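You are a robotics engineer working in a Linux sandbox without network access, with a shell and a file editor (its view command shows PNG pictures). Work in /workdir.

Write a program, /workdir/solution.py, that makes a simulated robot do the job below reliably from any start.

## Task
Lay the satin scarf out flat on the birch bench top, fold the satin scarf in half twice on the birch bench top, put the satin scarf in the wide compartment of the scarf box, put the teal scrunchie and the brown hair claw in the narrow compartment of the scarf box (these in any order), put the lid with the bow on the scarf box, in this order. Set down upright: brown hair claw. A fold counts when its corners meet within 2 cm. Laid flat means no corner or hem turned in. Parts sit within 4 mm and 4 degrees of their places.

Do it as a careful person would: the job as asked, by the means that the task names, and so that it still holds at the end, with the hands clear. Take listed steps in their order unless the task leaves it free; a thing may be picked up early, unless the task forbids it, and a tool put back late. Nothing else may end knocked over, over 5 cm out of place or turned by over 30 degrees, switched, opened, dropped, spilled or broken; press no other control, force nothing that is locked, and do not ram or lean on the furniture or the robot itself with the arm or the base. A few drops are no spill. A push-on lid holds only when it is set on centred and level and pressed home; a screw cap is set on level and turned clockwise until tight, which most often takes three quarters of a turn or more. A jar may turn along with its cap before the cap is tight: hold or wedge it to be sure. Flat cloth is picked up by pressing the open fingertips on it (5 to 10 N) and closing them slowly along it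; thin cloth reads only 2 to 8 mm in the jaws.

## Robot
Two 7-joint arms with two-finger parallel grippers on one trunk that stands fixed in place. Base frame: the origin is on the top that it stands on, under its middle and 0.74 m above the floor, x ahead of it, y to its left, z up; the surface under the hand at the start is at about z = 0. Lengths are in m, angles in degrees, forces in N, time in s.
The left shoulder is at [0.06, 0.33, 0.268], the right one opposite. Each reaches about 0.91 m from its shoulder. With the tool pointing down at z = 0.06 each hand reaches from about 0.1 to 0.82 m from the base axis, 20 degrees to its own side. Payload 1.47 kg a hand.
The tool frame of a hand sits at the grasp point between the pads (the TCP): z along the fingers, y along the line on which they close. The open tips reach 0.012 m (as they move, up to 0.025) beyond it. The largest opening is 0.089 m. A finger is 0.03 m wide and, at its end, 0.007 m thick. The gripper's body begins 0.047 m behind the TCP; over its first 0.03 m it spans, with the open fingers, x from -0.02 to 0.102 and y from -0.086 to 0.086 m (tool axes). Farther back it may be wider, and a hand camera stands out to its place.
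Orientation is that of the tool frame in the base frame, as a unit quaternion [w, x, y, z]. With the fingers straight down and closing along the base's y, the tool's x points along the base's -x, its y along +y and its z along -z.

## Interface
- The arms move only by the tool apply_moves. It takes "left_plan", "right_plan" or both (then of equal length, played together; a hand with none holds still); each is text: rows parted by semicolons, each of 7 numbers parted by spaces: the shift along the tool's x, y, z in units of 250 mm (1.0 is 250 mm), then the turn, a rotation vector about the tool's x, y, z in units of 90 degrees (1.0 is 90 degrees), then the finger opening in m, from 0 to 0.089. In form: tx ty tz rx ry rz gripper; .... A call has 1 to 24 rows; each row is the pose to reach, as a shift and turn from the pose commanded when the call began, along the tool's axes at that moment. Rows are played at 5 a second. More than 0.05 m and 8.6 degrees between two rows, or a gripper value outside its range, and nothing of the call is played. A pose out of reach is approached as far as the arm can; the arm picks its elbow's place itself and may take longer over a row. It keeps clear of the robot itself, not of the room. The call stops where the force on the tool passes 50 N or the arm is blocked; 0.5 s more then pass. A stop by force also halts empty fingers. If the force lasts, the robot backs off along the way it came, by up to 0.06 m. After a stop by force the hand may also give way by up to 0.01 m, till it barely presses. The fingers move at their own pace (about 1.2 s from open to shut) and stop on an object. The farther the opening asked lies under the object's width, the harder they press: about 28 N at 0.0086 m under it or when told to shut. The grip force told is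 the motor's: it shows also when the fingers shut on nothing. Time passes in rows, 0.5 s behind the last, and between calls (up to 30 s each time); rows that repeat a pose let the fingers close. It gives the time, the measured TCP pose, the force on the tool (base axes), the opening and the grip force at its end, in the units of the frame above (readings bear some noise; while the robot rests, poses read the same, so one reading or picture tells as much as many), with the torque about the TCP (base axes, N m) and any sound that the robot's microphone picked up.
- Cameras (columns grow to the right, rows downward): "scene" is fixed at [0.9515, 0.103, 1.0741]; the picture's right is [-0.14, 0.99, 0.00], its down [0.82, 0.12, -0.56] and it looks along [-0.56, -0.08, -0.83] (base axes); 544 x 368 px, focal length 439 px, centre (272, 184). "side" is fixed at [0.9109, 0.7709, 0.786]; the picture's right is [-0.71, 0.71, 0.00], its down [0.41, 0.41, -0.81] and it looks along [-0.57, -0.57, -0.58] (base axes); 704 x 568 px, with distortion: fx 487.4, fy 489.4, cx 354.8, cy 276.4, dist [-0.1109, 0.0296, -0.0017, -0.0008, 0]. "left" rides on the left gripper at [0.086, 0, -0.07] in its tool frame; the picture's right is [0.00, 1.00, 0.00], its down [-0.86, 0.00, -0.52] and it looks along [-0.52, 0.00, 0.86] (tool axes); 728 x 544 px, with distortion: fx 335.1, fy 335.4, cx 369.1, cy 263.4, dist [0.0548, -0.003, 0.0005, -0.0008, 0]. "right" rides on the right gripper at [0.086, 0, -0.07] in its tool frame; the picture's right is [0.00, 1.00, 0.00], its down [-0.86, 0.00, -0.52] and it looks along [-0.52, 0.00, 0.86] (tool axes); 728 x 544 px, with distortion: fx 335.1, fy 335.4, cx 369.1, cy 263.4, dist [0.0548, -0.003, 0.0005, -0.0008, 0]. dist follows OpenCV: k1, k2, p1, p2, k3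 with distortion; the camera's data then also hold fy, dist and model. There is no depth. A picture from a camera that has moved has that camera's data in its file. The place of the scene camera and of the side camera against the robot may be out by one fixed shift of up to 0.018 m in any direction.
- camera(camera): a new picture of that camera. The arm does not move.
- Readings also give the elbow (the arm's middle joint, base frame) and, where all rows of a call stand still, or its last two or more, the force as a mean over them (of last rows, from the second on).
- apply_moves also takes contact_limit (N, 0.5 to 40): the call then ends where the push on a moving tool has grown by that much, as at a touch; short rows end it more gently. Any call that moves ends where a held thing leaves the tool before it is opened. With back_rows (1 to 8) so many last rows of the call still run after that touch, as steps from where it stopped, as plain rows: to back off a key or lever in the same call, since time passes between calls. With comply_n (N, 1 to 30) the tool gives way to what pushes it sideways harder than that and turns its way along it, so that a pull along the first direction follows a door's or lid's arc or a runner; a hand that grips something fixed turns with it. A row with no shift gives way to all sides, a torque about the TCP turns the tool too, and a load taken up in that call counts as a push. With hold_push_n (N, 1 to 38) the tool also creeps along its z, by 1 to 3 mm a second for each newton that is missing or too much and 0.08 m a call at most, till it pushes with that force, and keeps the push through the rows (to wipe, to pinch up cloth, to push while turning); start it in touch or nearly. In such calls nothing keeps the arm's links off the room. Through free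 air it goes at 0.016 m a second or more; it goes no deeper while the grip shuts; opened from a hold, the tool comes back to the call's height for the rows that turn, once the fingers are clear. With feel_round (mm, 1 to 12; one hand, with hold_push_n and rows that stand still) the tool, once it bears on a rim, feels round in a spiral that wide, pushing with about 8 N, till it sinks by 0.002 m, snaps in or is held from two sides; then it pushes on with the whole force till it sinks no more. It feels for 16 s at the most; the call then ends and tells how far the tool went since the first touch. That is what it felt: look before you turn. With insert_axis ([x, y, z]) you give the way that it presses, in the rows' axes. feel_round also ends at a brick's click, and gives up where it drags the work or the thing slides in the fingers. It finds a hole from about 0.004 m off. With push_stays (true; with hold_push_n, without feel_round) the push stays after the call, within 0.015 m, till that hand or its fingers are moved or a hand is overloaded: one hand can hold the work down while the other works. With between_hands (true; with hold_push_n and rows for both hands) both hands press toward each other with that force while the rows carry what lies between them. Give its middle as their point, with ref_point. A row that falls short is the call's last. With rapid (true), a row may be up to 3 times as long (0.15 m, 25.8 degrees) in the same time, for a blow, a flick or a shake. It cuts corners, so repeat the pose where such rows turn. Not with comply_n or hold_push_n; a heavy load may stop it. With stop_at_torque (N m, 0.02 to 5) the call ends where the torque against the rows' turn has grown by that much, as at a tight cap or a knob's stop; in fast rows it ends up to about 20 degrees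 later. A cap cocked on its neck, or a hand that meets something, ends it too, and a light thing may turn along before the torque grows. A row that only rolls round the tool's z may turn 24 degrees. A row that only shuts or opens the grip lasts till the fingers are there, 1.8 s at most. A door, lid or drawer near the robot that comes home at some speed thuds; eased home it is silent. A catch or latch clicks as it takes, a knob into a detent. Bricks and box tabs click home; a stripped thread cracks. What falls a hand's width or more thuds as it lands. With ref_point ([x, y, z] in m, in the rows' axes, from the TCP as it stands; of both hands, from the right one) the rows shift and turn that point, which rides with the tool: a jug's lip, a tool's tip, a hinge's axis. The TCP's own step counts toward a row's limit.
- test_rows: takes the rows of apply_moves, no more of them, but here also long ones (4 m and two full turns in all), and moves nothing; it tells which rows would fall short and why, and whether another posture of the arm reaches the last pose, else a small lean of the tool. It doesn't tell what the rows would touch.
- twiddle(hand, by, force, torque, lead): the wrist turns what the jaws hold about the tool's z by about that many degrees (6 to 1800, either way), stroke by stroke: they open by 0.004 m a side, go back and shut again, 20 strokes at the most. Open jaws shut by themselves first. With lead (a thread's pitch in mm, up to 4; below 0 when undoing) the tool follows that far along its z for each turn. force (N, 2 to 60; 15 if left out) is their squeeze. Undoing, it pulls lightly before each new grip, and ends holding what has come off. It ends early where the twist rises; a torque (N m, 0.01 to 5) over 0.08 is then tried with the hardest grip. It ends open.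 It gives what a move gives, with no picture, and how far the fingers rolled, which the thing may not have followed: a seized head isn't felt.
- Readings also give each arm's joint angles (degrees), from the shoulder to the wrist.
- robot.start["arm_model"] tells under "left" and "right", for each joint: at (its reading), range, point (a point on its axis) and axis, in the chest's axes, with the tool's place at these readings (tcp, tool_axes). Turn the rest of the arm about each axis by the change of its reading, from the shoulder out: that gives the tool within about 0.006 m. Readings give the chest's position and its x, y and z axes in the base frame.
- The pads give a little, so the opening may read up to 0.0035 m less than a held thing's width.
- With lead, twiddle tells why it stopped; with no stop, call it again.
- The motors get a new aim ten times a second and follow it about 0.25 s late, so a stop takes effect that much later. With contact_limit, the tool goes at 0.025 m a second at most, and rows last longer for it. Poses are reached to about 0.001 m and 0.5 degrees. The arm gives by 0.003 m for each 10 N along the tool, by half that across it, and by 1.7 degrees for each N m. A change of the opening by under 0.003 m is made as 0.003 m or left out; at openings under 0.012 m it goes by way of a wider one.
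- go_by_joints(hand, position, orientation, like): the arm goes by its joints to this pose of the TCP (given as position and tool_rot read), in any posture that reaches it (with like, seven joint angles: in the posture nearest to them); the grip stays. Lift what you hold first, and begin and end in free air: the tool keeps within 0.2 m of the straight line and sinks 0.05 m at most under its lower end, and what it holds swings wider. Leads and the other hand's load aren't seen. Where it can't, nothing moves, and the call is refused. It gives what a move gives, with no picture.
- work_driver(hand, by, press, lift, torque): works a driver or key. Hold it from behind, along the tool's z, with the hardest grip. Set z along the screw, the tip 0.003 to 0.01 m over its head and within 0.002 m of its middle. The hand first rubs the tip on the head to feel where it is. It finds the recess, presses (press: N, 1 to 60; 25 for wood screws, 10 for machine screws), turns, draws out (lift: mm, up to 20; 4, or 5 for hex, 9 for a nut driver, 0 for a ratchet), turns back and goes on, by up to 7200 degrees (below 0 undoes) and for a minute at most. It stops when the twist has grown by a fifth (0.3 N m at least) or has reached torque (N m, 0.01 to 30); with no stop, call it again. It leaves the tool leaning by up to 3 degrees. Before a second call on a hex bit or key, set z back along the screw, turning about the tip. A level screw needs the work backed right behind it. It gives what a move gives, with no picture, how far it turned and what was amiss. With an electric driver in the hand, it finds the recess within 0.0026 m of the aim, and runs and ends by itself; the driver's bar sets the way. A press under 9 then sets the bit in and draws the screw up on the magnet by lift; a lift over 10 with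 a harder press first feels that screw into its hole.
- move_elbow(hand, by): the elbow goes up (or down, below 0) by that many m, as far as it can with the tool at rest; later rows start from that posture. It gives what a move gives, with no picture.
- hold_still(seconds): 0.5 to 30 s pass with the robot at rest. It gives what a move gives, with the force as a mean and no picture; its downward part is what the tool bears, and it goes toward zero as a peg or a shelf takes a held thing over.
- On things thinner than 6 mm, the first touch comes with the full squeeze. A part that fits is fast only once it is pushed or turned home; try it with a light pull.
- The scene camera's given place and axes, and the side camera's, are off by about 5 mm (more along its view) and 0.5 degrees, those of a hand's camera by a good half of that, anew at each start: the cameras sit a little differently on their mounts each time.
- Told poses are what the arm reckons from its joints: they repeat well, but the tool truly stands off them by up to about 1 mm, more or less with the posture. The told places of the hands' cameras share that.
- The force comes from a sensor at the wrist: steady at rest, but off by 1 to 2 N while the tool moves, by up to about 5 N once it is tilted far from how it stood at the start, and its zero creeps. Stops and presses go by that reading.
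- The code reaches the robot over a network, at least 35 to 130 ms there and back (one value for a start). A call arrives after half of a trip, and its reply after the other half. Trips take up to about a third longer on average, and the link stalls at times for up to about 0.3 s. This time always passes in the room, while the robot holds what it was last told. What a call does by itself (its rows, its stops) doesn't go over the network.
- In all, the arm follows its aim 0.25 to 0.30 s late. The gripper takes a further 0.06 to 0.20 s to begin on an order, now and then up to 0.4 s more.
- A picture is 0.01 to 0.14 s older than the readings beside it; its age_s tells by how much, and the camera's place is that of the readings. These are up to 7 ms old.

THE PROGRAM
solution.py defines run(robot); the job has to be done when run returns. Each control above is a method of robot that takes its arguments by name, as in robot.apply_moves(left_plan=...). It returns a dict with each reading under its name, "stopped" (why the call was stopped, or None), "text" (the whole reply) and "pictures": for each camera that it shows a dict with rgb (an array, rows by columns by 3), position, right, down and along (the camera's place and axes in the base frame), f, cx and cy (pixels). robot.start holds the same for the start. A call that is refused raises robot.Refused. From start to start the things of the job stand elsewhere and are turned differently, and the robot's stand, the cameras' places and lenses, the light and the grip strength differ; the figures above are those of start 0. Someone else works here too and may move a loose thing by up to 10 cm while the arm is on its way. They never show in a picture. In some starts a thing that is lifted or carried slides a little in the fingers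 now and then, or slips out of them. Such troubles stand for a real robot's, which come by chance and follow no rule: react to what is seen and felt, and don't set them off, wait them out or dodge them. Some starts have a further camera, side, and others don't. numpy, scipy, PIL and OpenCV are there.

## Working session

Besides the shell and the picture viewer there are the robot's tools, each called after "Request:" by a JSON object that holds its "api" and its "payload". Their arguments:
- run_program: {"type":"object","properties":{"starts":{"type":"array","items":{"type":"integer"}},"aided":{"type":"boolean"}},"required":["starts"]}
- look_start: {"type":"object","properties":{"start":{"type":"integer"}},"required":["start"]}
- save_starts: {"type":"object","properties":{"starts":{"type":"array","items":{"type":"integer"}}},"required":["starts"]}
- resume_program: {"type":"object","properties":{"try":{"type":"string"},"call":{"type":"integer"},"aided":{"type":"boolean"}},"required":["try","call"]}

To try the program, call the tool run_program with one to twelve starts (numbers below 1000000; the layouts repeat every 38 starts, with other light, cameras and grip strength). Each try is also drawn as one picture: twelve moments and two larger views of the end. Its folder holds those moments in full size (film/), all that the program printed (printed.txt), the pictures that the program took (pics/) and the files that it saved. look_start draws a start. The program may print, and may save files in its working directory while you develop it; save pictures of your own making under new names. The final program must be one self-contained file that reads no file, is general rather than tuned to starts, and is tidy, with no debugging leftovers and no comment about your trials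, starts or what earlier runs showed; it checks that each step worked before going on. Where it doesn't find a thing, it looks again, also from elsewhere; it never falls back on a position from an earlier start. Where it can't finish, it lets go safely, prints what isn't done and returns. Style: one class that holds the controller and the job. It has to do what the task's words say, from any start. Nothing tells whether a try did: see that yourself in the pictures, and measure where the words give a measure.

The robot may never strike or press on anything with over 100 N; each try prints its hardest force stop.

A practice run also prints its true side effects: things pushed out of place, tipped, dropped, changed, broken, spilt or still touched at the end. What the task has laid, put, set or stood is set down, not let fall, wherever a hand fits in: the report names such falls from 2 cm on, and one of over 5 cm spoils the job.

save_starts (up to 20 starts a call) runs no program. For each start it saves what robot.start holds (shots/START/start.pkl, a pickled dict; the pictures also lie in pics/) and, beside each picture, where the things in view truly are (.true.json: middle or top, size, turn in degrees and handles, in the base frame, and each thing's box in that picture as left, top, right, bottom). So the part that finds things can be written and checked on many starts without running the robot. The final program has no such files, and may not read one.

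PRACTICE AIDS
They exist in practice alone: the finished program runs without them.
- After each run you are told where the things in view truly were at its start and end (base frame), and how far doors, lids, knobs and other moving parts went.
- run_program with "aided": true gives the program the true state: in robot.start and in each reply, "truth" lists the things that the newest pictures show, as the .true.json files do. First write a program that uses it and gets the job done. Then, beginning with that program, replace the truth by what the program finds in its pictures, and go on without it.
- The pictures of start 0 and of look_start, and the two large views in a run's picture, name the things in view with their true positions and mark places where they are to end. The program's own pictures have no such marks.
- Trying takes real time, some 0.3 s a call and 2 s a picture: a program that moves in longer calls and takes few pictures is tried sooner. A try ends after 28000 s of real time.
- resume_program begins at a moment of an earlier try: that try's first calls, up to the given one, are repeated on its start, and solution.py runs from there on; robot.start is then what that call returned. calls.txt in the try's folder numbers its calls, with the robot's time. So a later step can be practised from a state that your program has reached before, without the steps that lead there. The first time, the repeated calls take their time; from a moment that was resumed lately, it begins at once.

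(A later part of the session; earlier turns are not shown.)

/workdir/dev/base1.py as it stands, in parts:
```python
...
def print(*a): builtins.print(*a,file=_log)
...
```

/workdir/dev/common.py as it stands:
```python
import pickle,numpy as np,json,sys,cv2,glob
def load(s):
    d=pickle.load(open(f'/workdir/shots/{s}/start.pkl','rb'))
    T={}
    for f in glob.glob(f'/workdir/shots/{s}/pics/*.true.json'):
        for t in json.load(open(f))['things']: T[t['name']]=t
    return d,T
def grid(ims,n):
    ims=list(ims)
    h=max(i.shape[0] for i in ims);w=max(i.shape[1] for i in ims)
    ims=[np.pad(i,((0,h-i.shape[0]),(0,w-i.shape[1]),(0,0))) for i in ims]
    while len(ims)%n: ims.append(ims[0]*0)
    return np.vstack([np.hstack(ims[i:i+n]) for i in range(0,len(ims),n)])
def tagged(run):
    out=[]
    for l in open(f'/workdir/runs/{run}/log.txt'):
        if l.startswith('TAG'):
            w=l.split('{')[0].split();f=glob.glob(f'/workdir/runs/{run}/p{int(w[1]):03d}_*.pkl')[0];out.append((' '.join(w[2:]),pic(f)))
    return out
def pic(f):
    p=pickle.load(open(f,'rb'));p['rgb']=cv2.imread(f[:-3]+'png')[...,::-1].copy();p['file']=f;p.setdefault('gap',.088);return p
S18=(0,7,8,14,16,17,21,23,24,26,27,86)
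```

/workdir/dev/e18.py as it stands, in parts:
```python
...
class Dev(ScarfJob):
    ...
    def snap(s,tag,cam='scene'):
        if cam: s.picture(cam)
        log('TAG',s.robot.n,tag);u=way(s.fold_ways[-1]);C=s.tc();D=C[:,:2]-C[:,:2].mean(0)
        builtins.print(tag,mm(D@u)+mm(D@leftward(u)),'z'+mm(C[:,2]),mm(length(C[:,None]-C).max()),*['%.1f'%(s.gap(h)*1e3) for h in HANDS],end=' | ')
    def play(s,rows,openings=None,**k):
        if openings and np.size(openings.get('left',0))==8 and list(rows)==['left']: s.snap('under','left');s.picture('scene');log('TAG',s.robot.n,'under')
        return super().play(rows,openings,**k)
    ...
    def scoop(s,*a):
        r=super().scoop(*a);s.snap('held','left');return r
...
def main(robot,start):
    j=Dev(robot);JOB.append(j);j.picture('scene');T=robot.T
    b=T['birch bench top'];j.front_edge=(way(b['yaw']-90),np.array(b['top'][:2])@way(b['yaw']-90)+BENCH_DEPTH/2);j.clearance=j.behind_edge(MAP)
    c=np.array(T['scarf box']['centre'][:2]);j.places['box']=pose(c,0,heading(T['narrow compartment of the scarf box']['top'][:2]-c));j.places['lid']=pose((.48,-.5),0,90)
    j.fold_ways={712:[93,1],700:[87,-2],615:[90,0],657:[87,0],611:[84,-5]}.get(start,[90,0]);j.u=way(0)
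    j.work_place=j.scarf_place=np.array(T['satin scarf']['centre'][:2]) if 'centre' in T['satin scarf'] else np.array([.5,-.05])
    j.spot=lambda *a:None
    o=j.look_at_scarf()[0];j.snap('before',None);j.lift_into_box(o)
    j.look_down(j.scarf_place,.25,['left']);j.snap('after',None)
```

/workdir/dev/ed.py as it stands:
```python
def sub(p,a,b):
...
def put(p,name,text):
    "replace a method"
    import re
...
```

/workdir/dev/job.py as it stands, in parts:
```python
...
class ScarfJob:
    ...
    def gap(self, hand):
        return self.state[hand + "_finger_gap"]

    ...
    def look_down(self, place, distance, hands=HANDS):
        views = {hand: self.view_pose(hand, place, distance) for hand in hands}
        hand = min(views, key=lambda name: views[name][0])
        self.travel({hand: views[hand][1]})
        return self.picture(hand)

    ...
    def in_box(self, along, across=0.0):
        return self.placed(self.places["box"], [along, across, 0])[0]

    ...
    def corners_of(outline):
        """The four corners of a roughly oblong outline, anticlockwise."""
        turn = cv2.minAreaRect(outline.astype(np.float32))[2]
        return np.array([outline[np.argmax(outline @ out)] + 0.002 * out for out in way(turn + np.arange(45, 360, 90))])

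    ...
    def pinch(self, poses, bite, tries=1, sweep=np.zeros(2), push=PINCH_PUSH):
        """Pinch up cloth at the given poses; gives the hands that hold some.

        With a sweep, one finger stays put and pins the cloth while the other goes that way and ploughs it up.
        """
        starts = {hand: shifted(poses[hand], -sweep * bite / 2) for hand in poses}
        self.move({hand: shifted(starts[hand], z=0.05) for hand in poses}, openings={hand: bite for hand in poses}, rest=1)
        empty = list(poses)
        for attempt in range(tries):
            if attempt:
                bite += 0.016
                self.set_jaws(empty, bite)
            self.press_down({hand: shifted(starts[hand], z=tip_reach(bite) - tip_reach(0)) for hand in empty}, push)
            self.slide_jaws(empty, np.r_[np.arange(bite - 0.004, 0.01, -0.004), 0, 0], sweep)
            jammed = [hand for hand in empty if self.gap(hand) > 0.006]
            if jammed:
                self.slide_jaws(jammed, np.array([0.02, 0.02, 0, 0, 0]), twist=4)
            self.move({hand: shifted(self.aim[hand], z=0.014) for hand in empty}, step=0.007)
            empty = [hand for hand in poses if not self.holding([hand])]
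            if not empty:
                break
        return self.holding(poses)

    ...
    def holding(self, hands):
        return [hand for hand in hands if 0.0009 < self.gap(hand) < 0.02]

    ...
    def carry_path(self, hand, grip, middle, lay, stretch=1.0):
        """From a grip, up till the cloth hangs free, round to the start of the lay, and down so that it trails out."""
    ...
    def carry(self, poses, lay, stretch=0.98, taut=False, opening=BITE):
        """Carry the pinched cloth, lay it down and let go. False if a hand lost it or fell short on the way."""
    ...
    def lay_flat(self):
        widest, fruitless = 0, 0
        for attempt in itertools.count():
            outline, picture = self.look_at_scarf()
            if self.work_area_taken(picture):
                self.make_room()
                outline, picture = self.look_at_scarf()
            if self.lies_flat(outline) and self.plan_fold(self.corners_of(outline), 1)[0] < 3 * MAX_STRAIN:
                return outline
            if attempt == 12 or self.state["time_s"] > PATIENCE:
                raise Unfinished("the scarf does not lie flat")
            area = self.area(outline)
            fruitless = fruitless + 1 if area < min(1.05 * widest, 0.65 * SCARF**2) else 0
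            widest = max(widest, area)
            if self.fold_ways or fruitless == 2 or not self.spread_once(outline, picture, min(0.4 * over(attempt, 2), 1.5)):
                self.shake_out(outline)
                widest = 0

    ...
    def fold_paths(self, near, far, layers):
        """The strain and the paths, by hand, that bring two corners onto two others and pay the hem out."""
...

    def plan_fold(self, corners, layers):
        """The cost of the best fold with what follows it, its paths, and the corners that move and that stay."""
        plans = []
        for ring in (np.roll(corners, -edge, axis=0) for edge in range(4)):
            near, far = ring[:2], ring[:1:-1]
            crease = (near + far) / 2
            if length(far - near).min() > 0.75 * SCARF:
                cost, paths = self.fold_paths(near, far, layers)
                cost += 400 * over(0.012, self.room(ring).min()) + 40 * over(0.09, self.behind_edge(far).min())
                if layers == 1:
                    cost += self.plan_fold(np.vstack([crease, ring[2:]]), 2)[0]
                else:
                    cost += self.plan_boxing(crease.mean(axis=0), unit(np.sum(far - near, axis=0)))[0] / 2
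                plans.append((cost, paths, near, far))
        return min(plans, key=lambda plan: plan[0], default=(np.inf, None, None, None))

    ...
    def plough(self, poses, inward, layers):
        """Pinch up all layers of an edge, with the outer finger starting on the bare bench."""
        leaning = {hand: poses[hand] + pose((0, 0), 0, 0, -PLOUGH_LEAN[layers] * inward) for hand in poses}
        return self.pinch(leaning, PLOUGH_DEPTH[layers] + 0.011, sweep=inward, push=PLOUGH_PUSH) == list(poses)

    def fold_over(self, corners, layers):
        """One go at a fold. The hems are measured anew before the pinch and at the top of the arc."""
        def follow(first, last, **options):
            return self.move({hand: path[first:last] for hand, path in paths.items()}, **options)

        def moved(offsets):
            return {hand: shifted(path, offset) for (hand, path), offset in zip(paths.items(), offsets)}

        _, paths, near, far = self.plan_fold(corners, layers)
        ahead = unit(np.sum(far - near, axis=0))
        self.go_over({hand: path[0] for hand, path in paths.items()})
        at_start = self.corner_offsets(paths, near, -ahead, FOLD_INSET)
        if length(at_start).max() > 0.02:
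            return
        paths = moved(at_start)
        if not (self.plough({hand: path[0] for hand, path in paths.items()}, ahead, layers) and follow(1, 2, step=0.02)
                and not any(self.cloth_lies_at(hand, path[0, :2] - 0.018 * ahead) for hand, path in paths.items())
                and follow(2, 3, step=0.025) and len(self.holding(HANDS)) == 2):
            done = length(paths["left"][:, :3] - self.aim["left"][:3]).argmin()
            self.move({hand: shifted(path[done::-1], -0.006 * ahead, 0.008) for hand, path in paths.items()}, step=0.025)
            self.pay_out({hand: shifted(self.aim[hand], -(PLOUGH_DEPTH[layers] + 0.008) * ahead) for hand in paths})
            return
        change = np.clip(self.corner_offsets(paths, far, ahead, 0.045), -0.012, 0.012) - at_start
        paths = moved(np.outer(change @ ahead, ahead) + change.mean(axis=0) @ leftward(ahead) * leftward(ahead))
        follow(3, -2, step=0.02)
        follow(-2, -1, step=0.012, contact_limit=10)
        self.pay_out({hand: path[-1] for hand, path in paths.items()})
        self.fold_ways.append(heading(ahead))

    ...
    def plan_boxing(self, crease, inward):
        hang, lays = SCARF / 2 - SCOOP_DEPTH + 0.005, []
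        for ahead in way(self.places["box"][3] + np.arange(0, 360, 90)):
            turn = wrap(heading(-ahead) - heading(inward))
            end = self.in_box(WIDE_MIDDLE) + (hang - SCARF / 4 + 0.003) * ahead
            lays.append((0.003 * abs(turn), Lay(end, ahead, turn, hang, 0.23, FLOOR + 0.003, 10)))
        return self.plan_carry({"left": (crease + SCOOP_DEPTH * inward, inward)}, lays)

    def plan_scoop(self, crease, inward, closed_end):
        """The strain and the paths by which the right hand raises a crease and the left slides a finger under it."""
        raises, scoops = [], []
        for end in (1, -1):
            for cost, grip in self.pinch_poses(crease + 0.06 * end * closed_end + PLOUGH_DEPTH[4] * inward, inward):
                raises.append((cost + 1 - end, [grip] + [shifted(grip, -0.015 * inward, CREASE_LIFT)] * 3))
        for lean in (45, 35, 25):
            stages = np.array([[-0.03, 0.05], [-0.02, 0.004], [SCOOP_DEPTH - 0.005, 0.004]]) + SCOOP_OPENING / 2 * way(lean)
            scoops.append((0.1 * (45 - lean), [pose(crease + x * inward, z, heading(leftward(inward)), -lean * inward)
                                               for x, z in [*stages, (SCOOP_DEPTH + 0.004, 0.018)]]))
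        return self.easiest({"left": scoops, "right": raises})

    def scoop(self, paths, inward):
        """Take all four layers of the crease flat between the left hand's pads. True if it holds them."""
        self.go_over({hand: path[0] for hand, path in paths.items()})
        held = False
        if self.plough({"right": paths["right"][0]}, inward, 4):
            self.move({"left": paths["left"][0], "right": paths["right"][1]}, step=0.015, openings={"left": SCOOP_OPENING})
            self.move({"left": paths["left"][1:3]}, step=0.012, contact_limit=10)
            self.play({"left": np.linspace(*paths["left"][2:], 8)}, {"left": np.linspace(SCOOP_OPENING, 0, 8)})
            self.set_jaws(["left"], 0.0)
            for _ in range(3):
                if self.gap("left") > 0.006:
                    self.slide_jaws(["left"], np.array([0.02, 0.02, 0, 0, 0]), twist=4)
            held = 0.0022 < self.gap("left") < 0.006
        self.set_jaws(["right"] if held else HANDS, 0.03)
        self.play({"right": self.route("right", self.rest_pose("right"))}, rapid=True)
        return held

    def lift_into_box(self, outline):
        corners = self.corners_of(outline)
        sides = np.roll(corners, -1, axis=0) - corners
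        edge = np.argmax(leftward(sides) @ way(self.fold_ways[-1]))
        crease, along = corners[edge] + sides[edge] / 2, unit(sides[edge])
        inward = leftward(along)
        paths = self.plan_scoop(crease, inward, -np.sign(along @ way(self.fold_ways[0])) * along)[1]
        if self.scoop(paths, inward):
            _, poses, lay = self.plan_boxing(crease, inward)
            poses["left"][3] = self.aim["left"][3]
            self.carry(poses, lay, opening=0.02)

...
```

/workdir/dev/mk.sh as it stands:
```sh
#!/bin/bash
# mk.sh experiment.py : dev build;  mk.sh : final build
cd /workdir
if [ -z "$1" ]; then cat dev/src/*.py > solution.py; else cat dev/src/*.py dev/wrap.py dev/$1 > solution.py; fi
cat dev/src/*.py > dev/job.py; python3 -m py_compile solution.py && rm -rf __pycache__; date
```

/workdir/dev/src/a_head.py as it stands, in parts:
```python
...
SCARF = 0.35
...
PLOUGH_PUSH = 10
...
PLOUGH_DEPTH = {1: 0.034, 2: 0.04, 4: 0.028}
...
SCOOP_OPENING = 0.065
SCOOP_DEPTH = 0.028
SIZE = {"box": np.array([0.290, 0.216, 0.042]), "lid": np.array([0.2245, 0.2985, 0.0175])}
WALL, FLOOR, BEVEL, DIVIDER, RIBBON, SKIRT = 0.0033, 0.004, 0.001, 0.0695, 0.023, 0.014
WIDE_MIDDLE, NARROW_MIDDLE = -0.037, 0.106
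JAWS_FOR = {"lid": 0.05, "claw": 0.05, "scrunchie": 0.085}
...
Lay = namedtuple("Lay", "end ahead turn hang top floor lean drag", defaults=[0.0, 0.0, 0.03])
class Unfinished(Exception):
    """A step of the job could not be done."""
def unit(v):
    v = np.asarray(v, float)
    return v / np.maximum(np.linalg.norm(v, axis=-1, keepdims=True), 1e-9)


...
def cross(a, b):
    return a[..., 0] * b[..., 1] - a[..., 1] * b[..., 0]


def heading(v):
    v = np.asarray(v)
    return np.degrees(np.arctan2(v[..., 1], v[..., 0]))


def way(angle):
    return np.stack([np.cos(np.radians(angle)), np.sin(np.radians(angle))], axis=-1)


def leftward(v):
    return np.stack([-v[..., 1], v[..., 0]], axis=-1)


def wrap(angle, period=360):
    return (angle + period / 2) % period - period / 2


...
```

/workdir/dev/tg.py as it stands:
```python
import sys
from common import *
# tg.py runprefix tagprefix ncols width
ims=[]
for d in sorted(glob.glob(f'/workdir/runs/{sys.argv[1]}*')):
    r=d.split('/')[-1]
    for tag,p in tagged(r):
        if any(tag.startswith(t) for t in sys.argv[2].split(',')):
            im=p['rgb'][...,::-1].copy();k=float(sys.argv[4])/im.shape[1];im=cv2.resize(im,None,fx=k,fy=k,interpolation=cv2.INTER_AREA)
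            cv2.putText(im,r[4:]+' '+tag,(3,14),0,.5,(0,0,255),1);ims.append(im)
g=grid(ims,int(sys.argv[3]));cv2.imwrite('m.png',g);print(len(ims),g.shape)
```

```bash
cd /workdir/dev; for d in ../runs/025*; do echo ${d:12}; cat $d/printed.txt | tr '\n' ' ' | grep -o 'fold2.*' | cut -c1-420; done; sed -n 25,43p e17.py | cut -c1-240; ls ../runs/026_start712/film ../runs/026_start712/pics | head -40
```

```text
start611
start612
start615
start638
start657
start665
start672
start679
start700
start708
start712
start719
        r=super().corner_offsets(h,c,o,i);log('OFF','o'+mm(r@s.u)+mm(r@leftward(s.u)),s.snap(s.u,s.o) if i>.03 else '');return r
    def fold_over(s,corners,layers):
        s.dz=DZ[(s.k+layers*s.k2)%3];FOLD_ARC[2:5]=[(.5,.54+s.dz),(.58,.48+s.dz),(.75,.305+.6*s.dz)]
        c,P,near,far=s.plan_fold(corners,layers);s.u=u=unit((far-near).sum(0));C=s.tc()[:,:2];s.o=far.mean(0);C=C-C.mean(0);top=C@u<0
        if layers==1: s.I=np.argsort(2*(C@leftward(u)>0)+~top);s.tops=top
        else: s.I=np.argsort(2*~top+(s.tops==top))
        log('FOLD',layers,'dz',s.dz,'t=%.0f #%d'%(s.robot.t,s.robot.n),int(heading(u)),'%.1f'%c,s.snap(u,s.o));s.mode=layers
        s.plan_fold=lambda *a:(c,P,near,far)
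        try: super().fold_over(corners,layers)
        finally: s.mode=0;del s.plan_fold
    def plough(s,poses,inward,layers):
        r=super().plough(poses,inward,layers);log('HELD',*['%.1f'%(s.gap(h)*1e3) for h in poses])
        if layers==4: s.picture('left');log('TAG',s.robot.n,'pin4')
        return r
    def pay_out(s,ends):
        s.picture('left');log('TAG',s.robot.n,'low%d'%s.mode);log('SNAP low',s.snap(s.u,s.o))
        super().pay_out(ends)
    def lift_into_box(s,o):
        log('XFER #%d'%s.robot.n,s.snap(s.u));super().lift_into_box(o);s.u=way(s.fold_ways[-1]);s.o=None
../runs/026_start712/film:
00_0s.png
01_17s.png
02_34s.png
03_51s.png
04_72s.png
05_91s.png
06_105s.png
07_126s.png
08_149s.png
09_175s.png
10_199s.png
11_218s.png

../runs/026_start712/pics:
138_scene.json
138_scene.png
140_left.json
140_left.png
154_left.json
154_left.png
155_scene.json
155_scene.png
160_left.json
160_left.png
163_scene.json
163_scene.png
175_left.json
175_left.png
```

```bash
cd /workdir/dev; cat lg.sh; for d in ../runs/025*; do echo ${d:12}; grep -h -E '^(XFER|HELD|SNAP|ERR)' $d/log.txt | awk '/XFER/{p=1} p{printf "%s ; ",$0} /ERR/{if(p)print ""; p=0}' | cut -c1-300; done; python3 - <<'E'
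import cv2,numpy as np
a=cv2.imread('/workdir/runs/026_start712/film/10_199s.png');b=cv2.imread('/workdir/runs/026_start712/film/11_218s.png');print(a.shape)
cv2.imwrite('m.png',np.hstack([a,b]))
E
```

```text
#!/bin/bash
# lg.sh run from to
awk -v a=$2 -v b=$3 '/^    #/{n=substr($1,2)+0} n>=a&&n<=b' /workdir/runs/$1/log.txt | sed -E 's/ J\[[^]]*\]//g; s/, /,/g; s/ apply rows/ r/; s/ dt=[0-9.]+ w=[0-9]+//; s/^ +//' | cut -c1-${4:-200}
start611
XFER #176 [-2 2 0 1][-6 -4 6 4] ; HELD 3.6 ; ERR False 31 [175 191 177 186] 1.12 [-16 -11 15 11][-1 2 -2 2] ; 
start612
XFER #150 [-6 9 -3 0][1 -5 4 0] ; HELD 2.4 ; ERR True 18 [173 177 175 177] 1.02 [-11 5 3 3][0 -6 3 3] ; 
XFER #277 [3 6 -2 -7][-17 5 5 8] ; 
start615
XFER #133 [-10 7 5 -1][1 -7 3 3] ; HELD 2.0 ; ERR False 41 [177 173 177 187] 1.11 [-15 9 0 6][-5 -23 16 12] ; 
XFER #286 [-8 -1 6 4][-2 5 -5 2] ; HELD 2.0 ; 
start638
XFER #152 [5 3 -1 -6][-10 6 -2 6] ; HELD 10.8 ; ERR False 178 [172 207 158 124] 0.99 [1 10 -46 35][80 -98 -51 69] ; 
start657
XFER #145 [-7 5 3 -2][-2 -1 0 3] ; HELD 2.0 ; ERR True 33 [185 165 181 173] 1.08 [-14 8 -6 11][-4 -16 14 6] ; 
start665
start672
XFER #208 [-3 2 1 0][4 2 0 -5] ; HELD 2.5 ; ERR True 101 [186 179 172 159] 1.02 [11 30 27 -68][-3 17 -6 -8] ; 
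start679
XFER #161 [-8 1 4 3][-4 -3 2 5] ; HELD 1.7 ; ERR False 81 [187 171 174 178] 1.13 [-14 7 8 -1][22 -19 -41 38] ; 
start700
XFER #127 [-5 4 1 -1][3 -9 0 5] ; HELD 2.0 ; ERR False 74 [185 175 186 169] 1.17 [-30 10 12 8][32 -20 -19 8] ; 
start708
start712
XFER #113 [-4 5 2 -2][1 -4 3 0] ; HELD 10.5 ; ERR False 182 [221 143 135 178] 1.04 [35 9 -75 31][72 -109 3 34] ; 
start719
XFER #151 [-4 7 -3 -1][-1 -2 4 0] ; HELD 2.4 ; ERR True 18 [177 166 185 174] 1.04 [-2 11 -4 -6][-1 -1 1 0] ; 
XFER #274 [-6 0 3 2][-1 2 0 -1] ; HELD 2.4 ; 
(400, 640, 3)
```

View /workdir/dev/m.png

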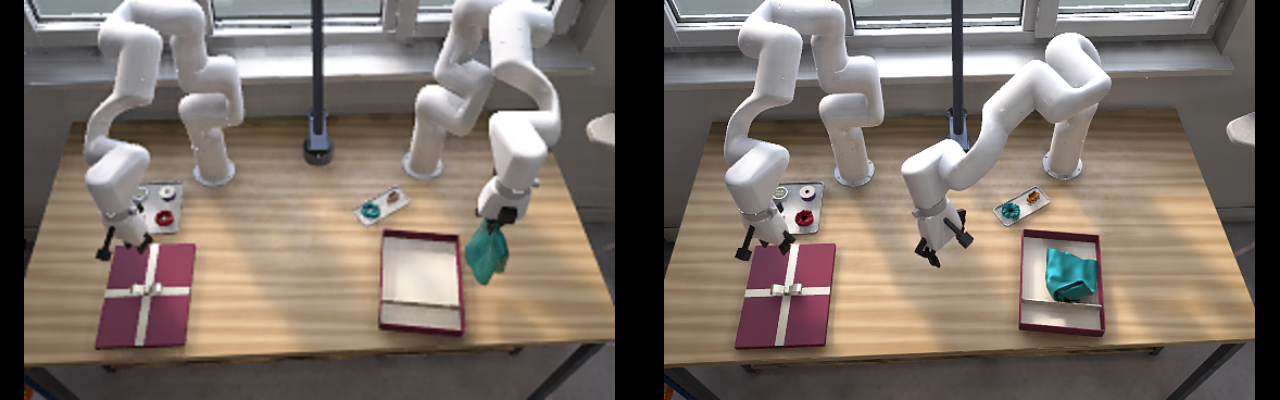

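```bash
cd /workdir/dev; cat ed.py; python3 - <<'E'
from ed import *
put('g_fold','plan_boxing','''    def plan_boxing(self, crease, inward, first_way):
        """The cost, the paths of the scoop and the lay that bring the folded scarf into the box."""
        strain, paths = self.plan_scoop(crease, inward, -np.sign(cross(inward, way(first_way))) * leftward(inward))
        grip, plans = paths["left"][-1], []
        for ahead in way(self.places["box"][3] + np.arange(0, 360, 90)):
            turn = wrap(heading(-ahead) - heading(inward))
            end = self.in_box(WIDE_MIDDLE) + (SCOOP_HANG - SCARF / 4 + 0.003) * ahead
            lay = Lay(end, ahead, turn, SCOOP_HANG, 0.23, FLOOR + 0.003, 20)
            carrying = self.strain({"left": self.carry_path("left", grip, grip[:2], lay)[2:]})
            plans.append((strain + carrying + 0.003 * abs(turn), paths, lay))
        return min(plans, key=lambda plan: plan[0])
''')
put('g_fold','lift_into_box','''    def lift_into_box(self, outline):
        corners = self.corners_of(outline)
        sides = np.roll(corners, -1, axis=0) - corners
        edge = np.argmax(leftward(sides) @ way(self.fold_ways[1]))
        inward = leftward(unit(sides[edge]))
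        _, paths, lay = self.plan_boxing(corners[edge] + sides[edge] / 2, inward, self.fold_ways[0])
        if self.scoop(paths, inward):
            self.carry({"left": paths["left"][-1]}, lay, opening=0.024)
''')
sub('g_fold','def plan_fold(self, corners, layers):','def plan_fold(self, corners, earlier_ways):')
sub('g_fold','''                cost, paths = self.fold_paths(near, far, layers)
''','''                ahead = unit(np.sum(far - near, axis=0))
                cost, paths = self.fold_paths(near, far, len(earlier_ways) + 1)
''')
sub('g_fold','''                if layers == 1:
                    cost += self.plan_fold(np.vstack([crease, ring[2:]]), 2)[0]
                else:
                    cost += self.plan_boxing(crease.mean(axis=0), unit(np.sum(far - near, axis=0)))[0] / 2
''','''                if earlier_ways:
                    cost += self.plan_boxing(crease.mean(axis=0), ahead, earlier_ways[0])[0]
                else:
                    cost += self.plan_fold(np.vstack([crease, ring[2:]]), [heading(ahead)])[0]
''')
sub('g_fold','''self.plan_fold(corners, layers)
''','''self.plan_fold(corners, self.fold_ways[:layers - 1])
        if paths is None:
            raise Unfinished("the scarf has no edge to fold over")
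''')
sub('g_fold','self.fold_ways.append(heading(ahead))','self.fold_ways[layers - 1:] = [heading(ahead)]')
sub('g_fold','(SCOOP_DEPTH + 0.004, 0.018)','(SCOOP_DEPTH + 0.008, 0.026)')
sub('g_fold','[SCOOP_DEPTH - 0.005, 0.004]','[SCOOP_DEPTH - 0.012, 0.004]')
sub('g_fold','''        return self.pinch(leaning, PLOUGH_DEPTH[layers] + 0.011, sweep=inward, push=PLOUGH_PUSH) == list(poses)
''','''        self.pinch(leaning, PLOUGH_DEPTH[layers] + 0.011, sweep=inward, push=PLOUGH_PUSH)
        return self.holding(poses) == list(poses) and max(map(self.gap, poses)) < JAMMED
''')
sub('f_cloth','self.gap(hand) > 0.006','self.gap(hand) > JAMMED')
sub('g_fold','self.gap("left") > 0.006','self.gap("left") > JAMMED')
sub('g_fold','self.gap("left") < 0.006','self.gap("left") < JAMMED')
sub('f_cloth','self.plan_fold(self.corners_of(outline), 1)','self.plan_fold(self.corners_of(outline), [])')
sub('a_head','SCOOP_DEPTH = 0.028\n','SCOOP_DEPTH = 0.028\nSCOOP_HANG = 0.128\nJAMMED = 0.006\n')
E
grep -n 'plan_fold\|plan_boxing' src/*.py; sed -i 's/j.look_down(j.scarf_place,.25/j.look_down(j.in_box(WIDE_MIDDLE),.25/; s/;s.picture(.scene.);log(.TAG.,s.robot.n,.under.)//' e18.py; ./mk.sh e18.py; timeout 100 python3 fake.py 0 | tail -5 | cut -c1-300; cat src/h_job.py
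```

```text
def sub(p,a,b):
    s=open('/workdir/dev/src/'+p.split('.')[0]+'.py').read();assert s.count(a)==1,(p,a,s.count(a));open('/workdir/dev/src/'+p.split('.')[0]+'.py','w').write(s.replace(a,b))
def put(p,name,text):
    "replace a method"
    import re
    s=open('/workdir/dev/src/'+p.split('.')[0]+'.py').read();m=re.search(r'(    @staticmethod\n)?    def %s\(.*?(?=\n    def |\n    @|\n    # ----|\n\ndef |\Z)'%name,s,re.S)
    open('/workdir/dev/src/'+p.split('.')[0]+'.py','w').write(s[:m.start()]+(text.strip('\n')+'\n'+('\n' if m.end()==len(s) else '')+s[m.end():] if text else s[m.end()+1:]))
src/f_cloth.py:241:            if self.lies_flat(outline) and self.plan_fold(self.corners_of(outline), [])[0] < 3 * MAX_STRAIN:
src/g_fold.py:18:    def plan_fold(self, corners, earlier_ways):
src/g_fold.py:29:                    cost += self.plan_boxing(crease.mean(axis=0), ahead, earlier_ways[0])[0]
src/g_fold.py:31:                    cost += self.plan_fold(np.vstack([crease, ring[2:]]), [heading(ahead)])[0]
src/g_fold.py:69:        _, paths, near, far = self.plan_fold(corners, self.fold_ways[:layers - 1])
src/g_fold.py:118:    def plan_boxing(self, crease, inward, first_way):
src/g_fold.py:164:        _, paths, lay = self.plan_boxing(corners[edge] + sides[edge] / 2, inward, self.fold_ways[0])
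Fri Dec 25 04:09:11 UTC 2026
END t=35 wall=0 
before [60 104 -58 -108][-82 51 127 -97] z[0 0 3 0] 259 88.0 88.0 | under [60 104 -58 -108][-82 51 127 -97] z[0 0 3 0] 259 65.0 3.0 | held [60 104 -58 -108][-82 51 127 -97] z[0 0 3 0] 259 3.0 30.0 | hang [60 104 -58 -108][-82 51 127 -97] z[0 0 3 0] 259 3.0 30.0 | after [-108 -222 108 222][222 -108 -
    # ---- Carrying the claw, the scrunchie and the lid

    def plan_bring(self, name, goal, height, hands=HANDS):
        """The strain, hand and path that grip a thing, carry it with its foot at a height and set it down at a pose."""
        thing, choices = self.places[name], []
        start = pose(*self.placed(thing, [0, 0, GRIP_HEIGHT[name]]), thing[3], thing[4:])
        for start[3] in range(0, 180, 30) if name == "scrunchie" else [thing[3]]:
            path = np.zeros((7, 6))
            path[1:, :2] = np.linspace(start[:2], goal[:2], 5)[[0, 1, 2, 3, 4, 4]]
            path[2:5, 0] = np.maximum(path[2:5, 0], 0.34)
            path[1:, 2] = GRIP_HEIGHT[name] + np.r_[[height] * 5, goal[2]]
            path[1:, 3] = start[3] + wrap(goal[3] - start[3], 180) * np.array([0, 0, 0.5, 1, 1, 1])
            path[0], path[1, 4:] = start, start[4:]
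            for lean in range(-30, 31, 10):
                leaning = np.c_[np.zeros((7, 4)), lean * way(path[:, 3])]
                choices.append((0.1 * abs(lean), shifted(path + leaning, z=TIP_HALF_WIDTH * np.sin(np.radians(abs(lean))))))
        strain, paths = min((self.easiest({hand: choices}) for hand in hands), key=lambda plan: plan[0])
        return strain, *next(iter(paths.items()))

    def bring(self, name, goal, height):
        """Take a located thing and carry it till it is over a pose. Gives the hand and its pose for setting it down."""
        seen = self.places[name]
        strain, hand, path = self.plan_bring(name, goal, height)
        if strain > 3 * MAX_STRAIN:
            raise Unfinished(f"the {name} is out of reach")
        self.travel({hand: shifted(path[0], z=0.07)}, JAWS_FOR[name])
        now = self.spot(name, self.picture(hand))
        if now is None or length(now[:2] - seen[:2]) > 0.01:
            raise Unfinished(f"the {name} has moved")
        self.move({hand: shifted(path[0], z=0.032)})
        if not self.move({hand: path[0]}, step=0.005, contact_limit=8) and self.aim[hand][2] > path[0, 2] + 0.006:
            raise Unfinished(f"the fingers do not get down beside the {name}")
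        self.set_jaws([hand], 0.0)
        carried = self.grips(hand, name) and self.move({hand: path[1:-1]})
        if not (carried and self.grips(hand, name)):
            if self.grips(hand, name):
                self.move({hand: path[1]})
                self.set_down(hand, name, path[0])
            raise Unfinished(f"the {name} did not come along")
        return hand, path[-1]

    def grips(self, hand, name):
        return 0.0009 < self.gap(hand) < 0.03 if name == "scrunchie" else 0.01 < self.gap(hand) < 0.035

    def set_down(self, hand, name, end):
        self.move({hand: shifted(end, z=min(0.015, self.aim[hand][2] - end[2]))})
        self.move({hand: shifted(end, z=-0.001)}, step=0.004, contact_limit=4)
        self.set_jaws([hand], JAWS_FOR[name] - 0.01)
        self.move({hand: shifted(self.aim[hand], z=0.05)})

    def put_in_narrow(self, name, side):
        """Put the claw or the scrunchie in one half of the narrow compartment, unless it is there."""
        def there():
            return outside(self.locate(name)[:2], self.in_box(NARROW_MIDDLE), self.places["box"][3], (0.04, 0.18)) < 0

        self.locate("box")
        if not there():
            goal = pose(self.in_box(NARROW_MIDDLE, 0.046 * side), FLOOR + 0.001, self.places["box"][3])
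            hand, end = self.bring(name, goal, SIZE["box"][2] + 0.012)
            self.set_down(hand, name, end)
            if not there():
                raise Unfinished(f"the {name} is not in the narrow compartment")

    # ---- The lid

    def choose_work_area(self):
        """The square of free bench, the lid aside, that suits both arms best."""
        middles = np.mgrid[0.3:0.48:0.01, -0.26:0.16:0.01].reshape(2, -1).T
        best = (np.inf,)
        for turn in range(-45, 45, 15):
            room = self.room(oblong(middles, turn, (SCARF, SCARF)), ["box"]).min(axis=1)
            cost = (4000 * over(0.055, room) ** 2 + 0.02 * abs(turn)
                    + 300 * (middles[:, 0] - 0.41) ** 2 + 100 * (middles[:, 1] + 0.03) ** 2)
            if cost.min() < best[0]:
                best = (cost.min(), middles[cost.argmin()], turn)
        _, self.work_place, self.work_turn = best

    def work_area_taken(self, picture):
        maroon = self.sampled(picture, self.maroon(picture), MAP, 0.015)[0]
        return maroon[outside(MAP, self.work_place, self.work_turn, (SCARF, SCARF)) < 0.015].sum() > 20

    def move_lid(self, suits, height):
        """Set the lid down at the nearest free place that suits."""
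        middles, choices = MAP[::4, ::4].reshape(-1, 2), []
        to_bases = np.min([length(middles - base[:2]) for base in self.shoulder.values()], axis=0)
        for turn in range(0, 180, 45):
            feet = oblong(middles, turn, SIZE["lid"][:2])
            room = self.room(feet, ["box"]).min(axis=1)
            cost = length(middles - self.places["lid"][:2]) + 10 * over(0.05, room) + 3 * over(0.42, to_bases)
            free = (room > 0.02) & (to_bases > 0.3) & suits(feet)
            choices += [(cost[i], pose(middles[i], 0, turn)) for i in np.flatnonzero(free)]
        for _, goal in sorted(choices, key=lambda choice: choice[0])[:400]:
            if self.plan_bring("lid", goal, height)[0] < MAX_STRAIN:
                hand, end = self.bring("lid", goal, height)
                self.set_down(hand, "lid", end)
                self.places["lid"] = goal
                return
        raise Unfinished("there is no free place for the lid")

    def make_room(self):
        def clear(feet, margin=0.06):
            return outside(feet, self.work_place, self.work_turn, (SCARF, SCARF)).min(axis=-1) > margin

        def lid_clear():
            lid = self.locate("lid")
            return clear(oblong(lid[:2], lid[3], SIZE["lid"][:2]), 0.04) and lid[2] < 0.006

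        self.choose_work_area()
        if not lid_clear():
            self.move_lid(clear, 0.08)
            if not lid_clear():
                raise Unfinished("the lid is in the way")

    def seat_lid(self, hand, end):
        """Hook one corner of the lid over the box and draw it in, which squares the box with it; then lower the rest."""
        box = self.places["box"]
        meant = pose(box[:2], SIZE["box"][2] - SKIRT + self.aim[hand][2] - end[2], box[3] + 90)
        held = self.exact_pose("lid", self.picture(hand), meant)
        if held is not None:
            end = end + meant - held
        axes = way(box[3] + np.array([0, 90]))
        axes *= np.where(axes @ self.front_edge[0] < 0, -1, 1)[:, None]
        corner, tilt = axes.sum(axis=0), np.degrees(0.013 / SIZE["box"][:2]) @ axes
        self.move({hand: end + pose(0.003 * corner, SKIRT + 0.02, 0, tilt)})
        steps = ((0.003, SKIRT + 0.003, 1), (-0.005, SKIRT + 0.003, 1), (-0.0035, SKIRT + 0.003, 1), (-0.0035, 0.004, 0))
        self.move({hand: [end + pose(out * corner, z, 0, share * tilt) for out, z, share in steps]}, step=0.003, contact_limit=7)
        self.set_down(hand, "lid", shifted(end, -0.0035 * corner, -0.002))
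        self.places["lid"] = pose(box[:2], SIZE["box"][2] - SKIRT, box[3] + 90)

    def lid_is_on(self):
        lid, box = self.locate("lid"), self.places["box"]
        return length(lid[:2] - box[:2]) < 0.025 and abs(lid[2] + SKIRT - SIZE["box"][2]) < 0.004 and length(lid[4:]) < 1.2

    def put_lid_on(self):
        def lid_off_box():
            lid, box = self.places["lid"], self.places["box"]
            return outside(oblong(lid[:2], lid[3], SIZE["lid"][:2]), box[:2], box[3], SIZE["box"][:2]).min() > 0

        def seat():
            return pose(self.places["box"][:2], SIZE["box"][2] - SKIRT, self.places["box"][3] + 90)

        if self.lid_is_on():
            return
        height = SIZE["box"][2] + 0.02
        if not lid_off_box() or self.plan_bring("lid", seat(), height)[0] > MAX_STRAIN / 2:
            self.move_lid(lambda feet: length(feet.mean(axis=1) - self.work_place) < 0.05, height)
        self.locate("box")
        self.locate("lid")
        self.seat_lid(*self.bring("lid", seat(), height))
        if not self.lid_is_on():
            raise Unfinished("the lid does not sit on the box")

    # ---- The job

    def release(self):
        """Set down whatever is held right where it is, open the hands and draw them back."""
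        for hand in HANDS:
            if self.opening[hand] == 0 and self.gap(hand) > 0.0009:
                self.move({hand: shifted(self.aim[hand], z=0.01 - self.aim[hand][2])}, step=0.005, contact_limit=4)
        self.set_jaws(HANDS, 0.05)
        self.travel({})

    def attempt(self, step, *arguments):
        """Do a step; gives what went wrong, or None."""
        try:
            step(*arguments)
        except (Unfinished, self.robot.Refused) as trouble:
            return str(trouble)
        return None

    def steps(self):
        return [("find the things", 2, self.survey),
                ("make room on the bench", 5, self.make_room),
                ("lay out, fold and box the scarf", 5, self.box_scarf),
                ("put the hair claw in the box", 6, self.put_in_narrow, "claw", 1),
                ("put the scrunchie in the box", 6, self.put_in_narrow, "scrunchie", -1),
                ("put the lid on", 7, self.put_lid_on)]

    def run(self):
        steps = self.steps()
        for number, (_, tries, *step) in enumerate(steps):
            for failures in range(tries):
                self.unrest = min(failures, 3)
                trouble = self.attempt(*step)
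                if trouble is None:
                    break
                self.attempt(self.release)
            else:
                print(f"Not done ({trouble}):", "; ".join(later[0] for later in steps[number:]))
                return
        self.attempt(self.travel, {})
        print("Done: the folded scarf, the scrunchie and the hair claw are in the box, and the lid is on.")


def run(robot):
    ScarfJob(robot).run()
```

Request:
{"api": "resume_program", "payload": {"try": "025_start712", "call": 112, "aided": true}}

```text
start 712: the program ran to its end; ended at 220 s after 31 calls; force stops 0; side effects: none; picture: runs/027_start712/film.png
truly, at the start (base frame, m): satin scarf middle [0.391, 0.024, 0.02], its own corners [[0.419, -0.066, 0.0], [0.495, 0.056, 0.001], [0.32, 0.15, 0.003], [0.21, -0.007, 0.0]], 31% lying open; birch bench top top [0.238, -0.03, 0.0], turned 90.0 degrees; wide compartment of the scarf box top [0.443, 0.262, 0.004], turned 82.0 degrees; teal scrunchie middle [0.239, 0.146, 0.014], its own corners [[0.262, 0.13, 0.015], [0.25, 0.172, 0.013], [0.211, 0.153, 0.013], [0.24, 0.117, 0.014]], 73% lying open; narrow compartment of the scarf box top [0.585, 0.242, 0.004], turned 82.0 degrees; brown hair claw middle [0.196, 0.218, 0.019], turned 129.0 degrees; scarf box middle [0.48, 0.257, 0.021], turned 82.0 degrees; scarf box lid middle [0.469, -0.451, 0.021], turned -175.0 degrees; small dish middle [0.217, 0.182, 0.005], turned 121.0 degrees
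truly, at the end (base frame, m): satin scarf middle [0.434, 0.269, 0.008], its own corners [[0.502, 0.171, 0.005], [0.508, 0.18, 0.004], [0.507, 0.179, 0.01], [0.493, 0.161, 0.007]], 26% lying open; birch bench top top [0.238, -0.03, 0.0], turned 90.0 degrees; wide compartment of the scarf box top [0.443, 0.262, 0.004], turned 82.0 degrees; teal scrunchie middle [0.239, 0.146, 0.014], its own corners [[0.262, 0.131, 0.015], [0.25, 0.173, 0.013], [0.211, 0.153, 0.013], [0.24, 0.117, 0.014]], 73% lying open; narrow compartment of the scarf box top [0.585, 0.242, 0.004], turned 82.0 degrees; brown hair claw middle [0.196, 0.218, 0.019], turned 129.0 degrees; scarf box middle [0.48, 0.257, 0.021], turned 82.0 degrees; scarf box lid middle [0.48, -0.479, 0.021], turned -90.0 degrees; red scrunchie middle [0.24, -0.464, 0.014], its own corners [[0.263, -0.48, 0.014], [0.26, -0.444, 0.013], [0.216, -0.447, 0.013], [0.217, -0.48, 0.014]], 71% lying open; pink hair claw middle [0.24, -0.546, 0.019], turned 90.0 degrees; order tray middle [0.195, -0.505, 0.006], turned 90.0 degrees; small dish middle [0.217, 0.182, 0.005], turned 121.0 degrees; ribbon reel middle [0.15, -0.464, 0.015], turned 90.0 degrees; hair pin tin middle [0.15, -0.546, 0.014], turned 90.0 degrees
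before [2 -2 -4 5][3 0 1 -4] z[1 0 8 4] 12 88.5 87.9 | under [2 -2 -6 6][5 2 -1 -6] z[1 0 8 3] 14 64.8 2.4 | held [3 -2 -9 8][4 2 1 -6] z[1 0 8 3] 19 2.4 30.3 | hang [0 13 -6 -7][-2 18 -15 -2] z[87 98 108 85] 39 2.4 30.3 | after [2 -8 -7 13][0 4 3 -7] z[5 4 10 7] 24 87.3 30.3 |
```

```bash
cd /workdir/dev; ./lg.sh 027_start712 11 200 170 | cut -c1-150 | tail -30; python3 tg.py 027 under,held,hang,after 2 640
```

```text
#11 r 9  t=180 |r [0.438,-0.072,0.029] F[-1.6,-0.7,11.5] gap 0.0027/9.3
#12 r 2  t=181 |r [0.435,-0.074,0.036] F[0.2,0.3,-0.4] gap 0.0024/8.9
#13 r 6  t=183 |l [0.378,-0.016,0.092] F[0.1,0.8,-1.5] gap 0.0648/0.2 |r [0.421,-0.074,0.069] F[-0.3,-0.1,-0.1] gap 0.0024/9.3
#14 r 8 {'contact_limit': 10} t=187 |l [0.424,-0.013,0.046] F[-0.1,0.9,-1.5] gap 0.0648/0.0
pic 15 left [[0.56,0.073,0.001],[0.556,0.07,0.0],[0.552,0.067,0.008],[0.564,0.062,0.003]] 0.22 0.063
TAG 15 under
#16 r 8  t=191 |l [0.422,-0.013,0.045] F[0.7,0.7,-1.3] gap 0.0024/23.9
#17 r 1  t=192 |l [0.421,-0.013,0.045] F[0.9,0.6,-1.6] gap 0.0024/23.9
#18 r 1  t=194 |r [0.421,-0.074,0.068] F[-0.3,-0.3,0.0] gap 0.0303/0.0
#19 r 7 {'rapid': True} t=197 |r [0.406,-0.489,0.146] F[-0.1,-0.6,0.3] gap 0.0303/0.1
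pic 20 left [[0.559,0.073,0.001],[0.554,0.071,0.0],[0.547,0.07,0.008],[0.564,0.063,0.003]] 0.23 0.061
TAG 20 held
#21 r 13  t=200 |l [0.472,0.023,0.256] F[0.2,0.3,-0.2] gap 0.0024/23.9
#22 r 12  t=203 |l [0.422,0.122,0.256] F[0.3,0.3,0.1] gap 0.0024/23.5
pic 23 scene [[0.492,0.11,0.087],[0.505,0.13,0.098],[0.486,0.097,0.108],[0.485,0.11,0.085]] 0.06 0.275
TAG 23 hang
#24 r 12  t=206 |l [0.444,0.268,0.078] F[0.6,-1.6,-1.3] gap 0.0024/24.3
#25 r 2 {'contact_limit': 10} t=209 |l [0.451,0.314,0.04] F[0.9,-2.2,1.8] gap 0.0024/24.4
#26 r 7  t=212 |l [0.453,0.328,0.124] F[1.1,-1.5,-0.5] gap 0.0243/0.1
#27 r 3 {'rapid': True} t=214 |l [0.404,0.49,0.147] F[0.4,0.5,0.1] gap 0.0243/0.1 |r [0.404,-0.492,0.146] F[0.4,-0.1,0.1] gap 0.0303/0.1
#28 move_ rows 1 {'hand': 'left','by': 0.3} t=215 |l [0.404,0.49,0.147] F[0.1,0.2,0.3] gap 0.0243/0.0 |r [0.404,-0.491,0.146] F[0.2,0.0,0.0] gap 0.030
! 28 left hand out of reach,approached as far as the arm can: row 1
#29 go_by rows 1 {'hand': 'left','position': [0.40459695907392695,0.4905949394614658,0.2],'orientation': [5.902991718750854e-17,0.9640317065885031,-0.
#30 r 3 {'rapid': True} t=219 |l [0.415,0.312,0.154] F[0.5,-1.2,-1.3] gap 0.0873/0.0 |r [0.404,-0.492,0.146] F[0.2,0.1,-0.2] gap 0.0303/0.0
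pic 31 left [[0.502,0.171,0.005],[0.508,0.18,0.004],[0.507,0.179,0.01],[0.493,0.161,0.007]] 0.26 0.027
TAG 31 after
END t=219 wall=279
4 (956, 1280, 3)
```

View /workdir/dev/m.png

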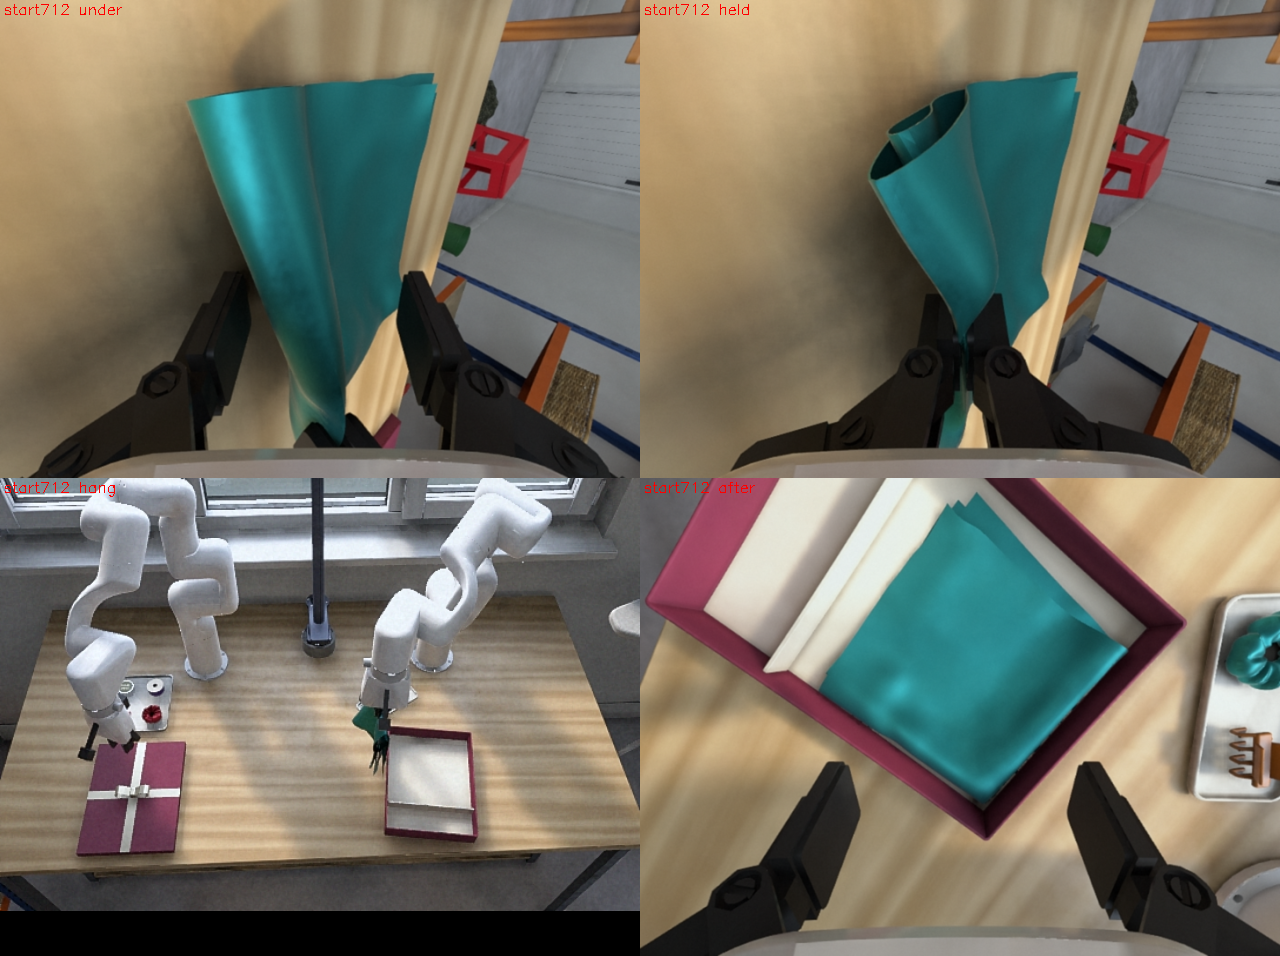

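```bash
cd /workdir/dev; python3 - <<'E'
from ed import *
put('g_fold','plan_boxing','''    def plan_boxing(self, crease, inward, first_way):
        """The cost, the paths of the scoop and the lay that bring the folded scarf into the box."""
        closed_end = -np.sign(cross(inward, way(first_way))) * leftward(inward)
        strain, paths = self.plan_scoop(crease - SCOOP_ASIDE * closed_end, inward, closed_end)
        grip, plans = paths["left"][-1], []
        for ahead in way(self.places["box"][3] + np.arange(0, 360, 90)):
            turn = wrap(heading(-ahead) - heading(inward))
            end = self.in_box(WIDE_MIDDLE) + (SCOOP_HANG - SCARF / 4) * ahead - SCOOP_ASIDE * way(heading(closed_end) + turn)
            lay = Lay(end, ahead, turn, SCOOP_HANG, 0.22, FLOOR + 0.005, 30)
            carrying = self.strain({"left": self.carry_path("left", grip, grip[:2], lay)[2:]})
            plans.append((strain + carrying + 0.003 * abs(turn), paths, lay))
        return min(plans, key=lambda plan: plan[0])
''')
sub('a_head','SCOOP_HANG = 0.128\n','SCOOP_HANG = 0.13\nSCOOP_ASIDE = 0.025\n')
sub('g_fold','(SCOOP_DEPTH + 0.008, 0.026)','(SCOOP_DEPTH + 0.01, 0.028)')
s=open('e18.py').read()
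s=s.replace("j.look_down(j.in_box(WIDE_MIDDLE),.25,['left']);j.snap('after',None)","j.snap('after','left')").replace("s.snap('under','left')","pass")
open('e18.py','w').write(s)
E
./mk.sh e18.py; timeout 100 python3 fake.py 0 | tail -5 | cut -c1-100
```

```text
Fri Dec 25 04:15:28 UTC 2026
END t=37 wall=0 
before [60 104 -58 -108][-82 51 127 -97] z[0 0 3 0] 259 88.0 88.0 | held [60 104 -58 -108][-82 51 12
```

Request:
{"api": "resume_program", "payload": {"try": "025_start712", "call": 112, "aided": true}}

```text
start 712: the program ran to its end; ended at 211 s after 26 calls; force stops 0; side effects: none; picture: runs/028_start712/film.png
truly, at the start (base frame, m): satin scarf middle [0.391, 0.024, 0.02], its own corners [[0.419, -0.066, 0.0], [0.495, 0.056, 0.001], [0.32, 0.15, 0.003], [0.21, -0.007, 0.0]], 31% lying open; birch bench top top [0.238, -0.03, 0.0], turned 90.0 degrees; wide compartment of the scarf box top [0.443, 0.262, 0.004], turned 82.0 degrees; teal scrunchie middle [0.239, 0.146, 0.014], its own corners [[0.262, 0.13, 0.015], [0.25, 0.172, 0.013], [0.211, 0.153, 0.013], [0.24, 0.117, 0.014]], 73% lying open; narrow compartment of the scarf box top [0.585, 0.242, 0.004], turned 82.0 degrees; brown hair claw middle [0.196, 0.218, 0.019], turned 129.0 degrees; scarf box middle [0.48, 0.257, 0.021], turned 82.0 degrees; scarf box lid middle [0.469, -0.451, 0.021], turned -175.0 degrees; small dish middle [0.217, 0.182, 0.005], turned 121.0 degrees
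truly, at the end (base frame, m): satin scarf middle [0.449, 0.267, 0.008], its own corners [[0.525, 0.174, 0.005], [0.526, 0.175, 0.004], [0.535, 0.192, 0.01], [0.52, 0.174, 0.007]], 26% lying open; birch bench top top [0.238, -0.03, 0.0], turned 90.0 degrees; wide compartment of the scarf box top [0.443, 0.262, 0.004], turned 82.0 degrees; teal scrunchie middle [0.239, 0.146, 0.014], its own corners [[0.262, 0.131, 0.015], [0.25, 0.173, 0.013], [0.211, 0.153, 0.013], [0.24, 0.117, 0.014]], 73% lying open; narrow compartment of the scarf box top [0.585, 0.242, 0.004], turned 82.0 degrees; brown hair claw middle [0.196, 0.218, 0.019], turned 129.0 degrees; scarf box middle [0.48, 0.257, 0.021], turned 82.0 degrees; scarf box lid middle [0.48, -0.479, 0.021], turned -90.0 degrees; red scrunchie middle [0.24, -0.464, 0.014], its own corners [[0.263, -0.48, 0.014], [0.26, -0.444, 0.013], [0.216, -0.447, 0.013], [0.217, -0.48, 0.014]], 71% lying open; pink hair claw middle [0.24, -0.546, 0.019], turned 90.0 degrees; order tray middle [0.195, -0.505, 0.006], turned 90.0 degrees; ribbon reel middle [0.15, -0.464, 0.015], turned 90.0 degrees; hair pin tin middle [0.15, -0.546, 0.014], turned 90.0 degrees; small dish middle [0.217, 0.182, 0.005], turned 121.0 degrees
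before [2 -2 -4 5][3 0 1 -4] z[1 0 8 4] 12 88.5 87.9 | held [6 0 -13 7][2 -1 6 -6] z[1 0 7 5] 24 2.4 29.7 | hang [-3 6 2 -5][1 18 -15 -4] z[94 96 119 96] 40 2.4 29.7 | after [5 4 -15 6][-1 0 6 -6] z[5 4 10 7] 24 24.3 29.7 |
```

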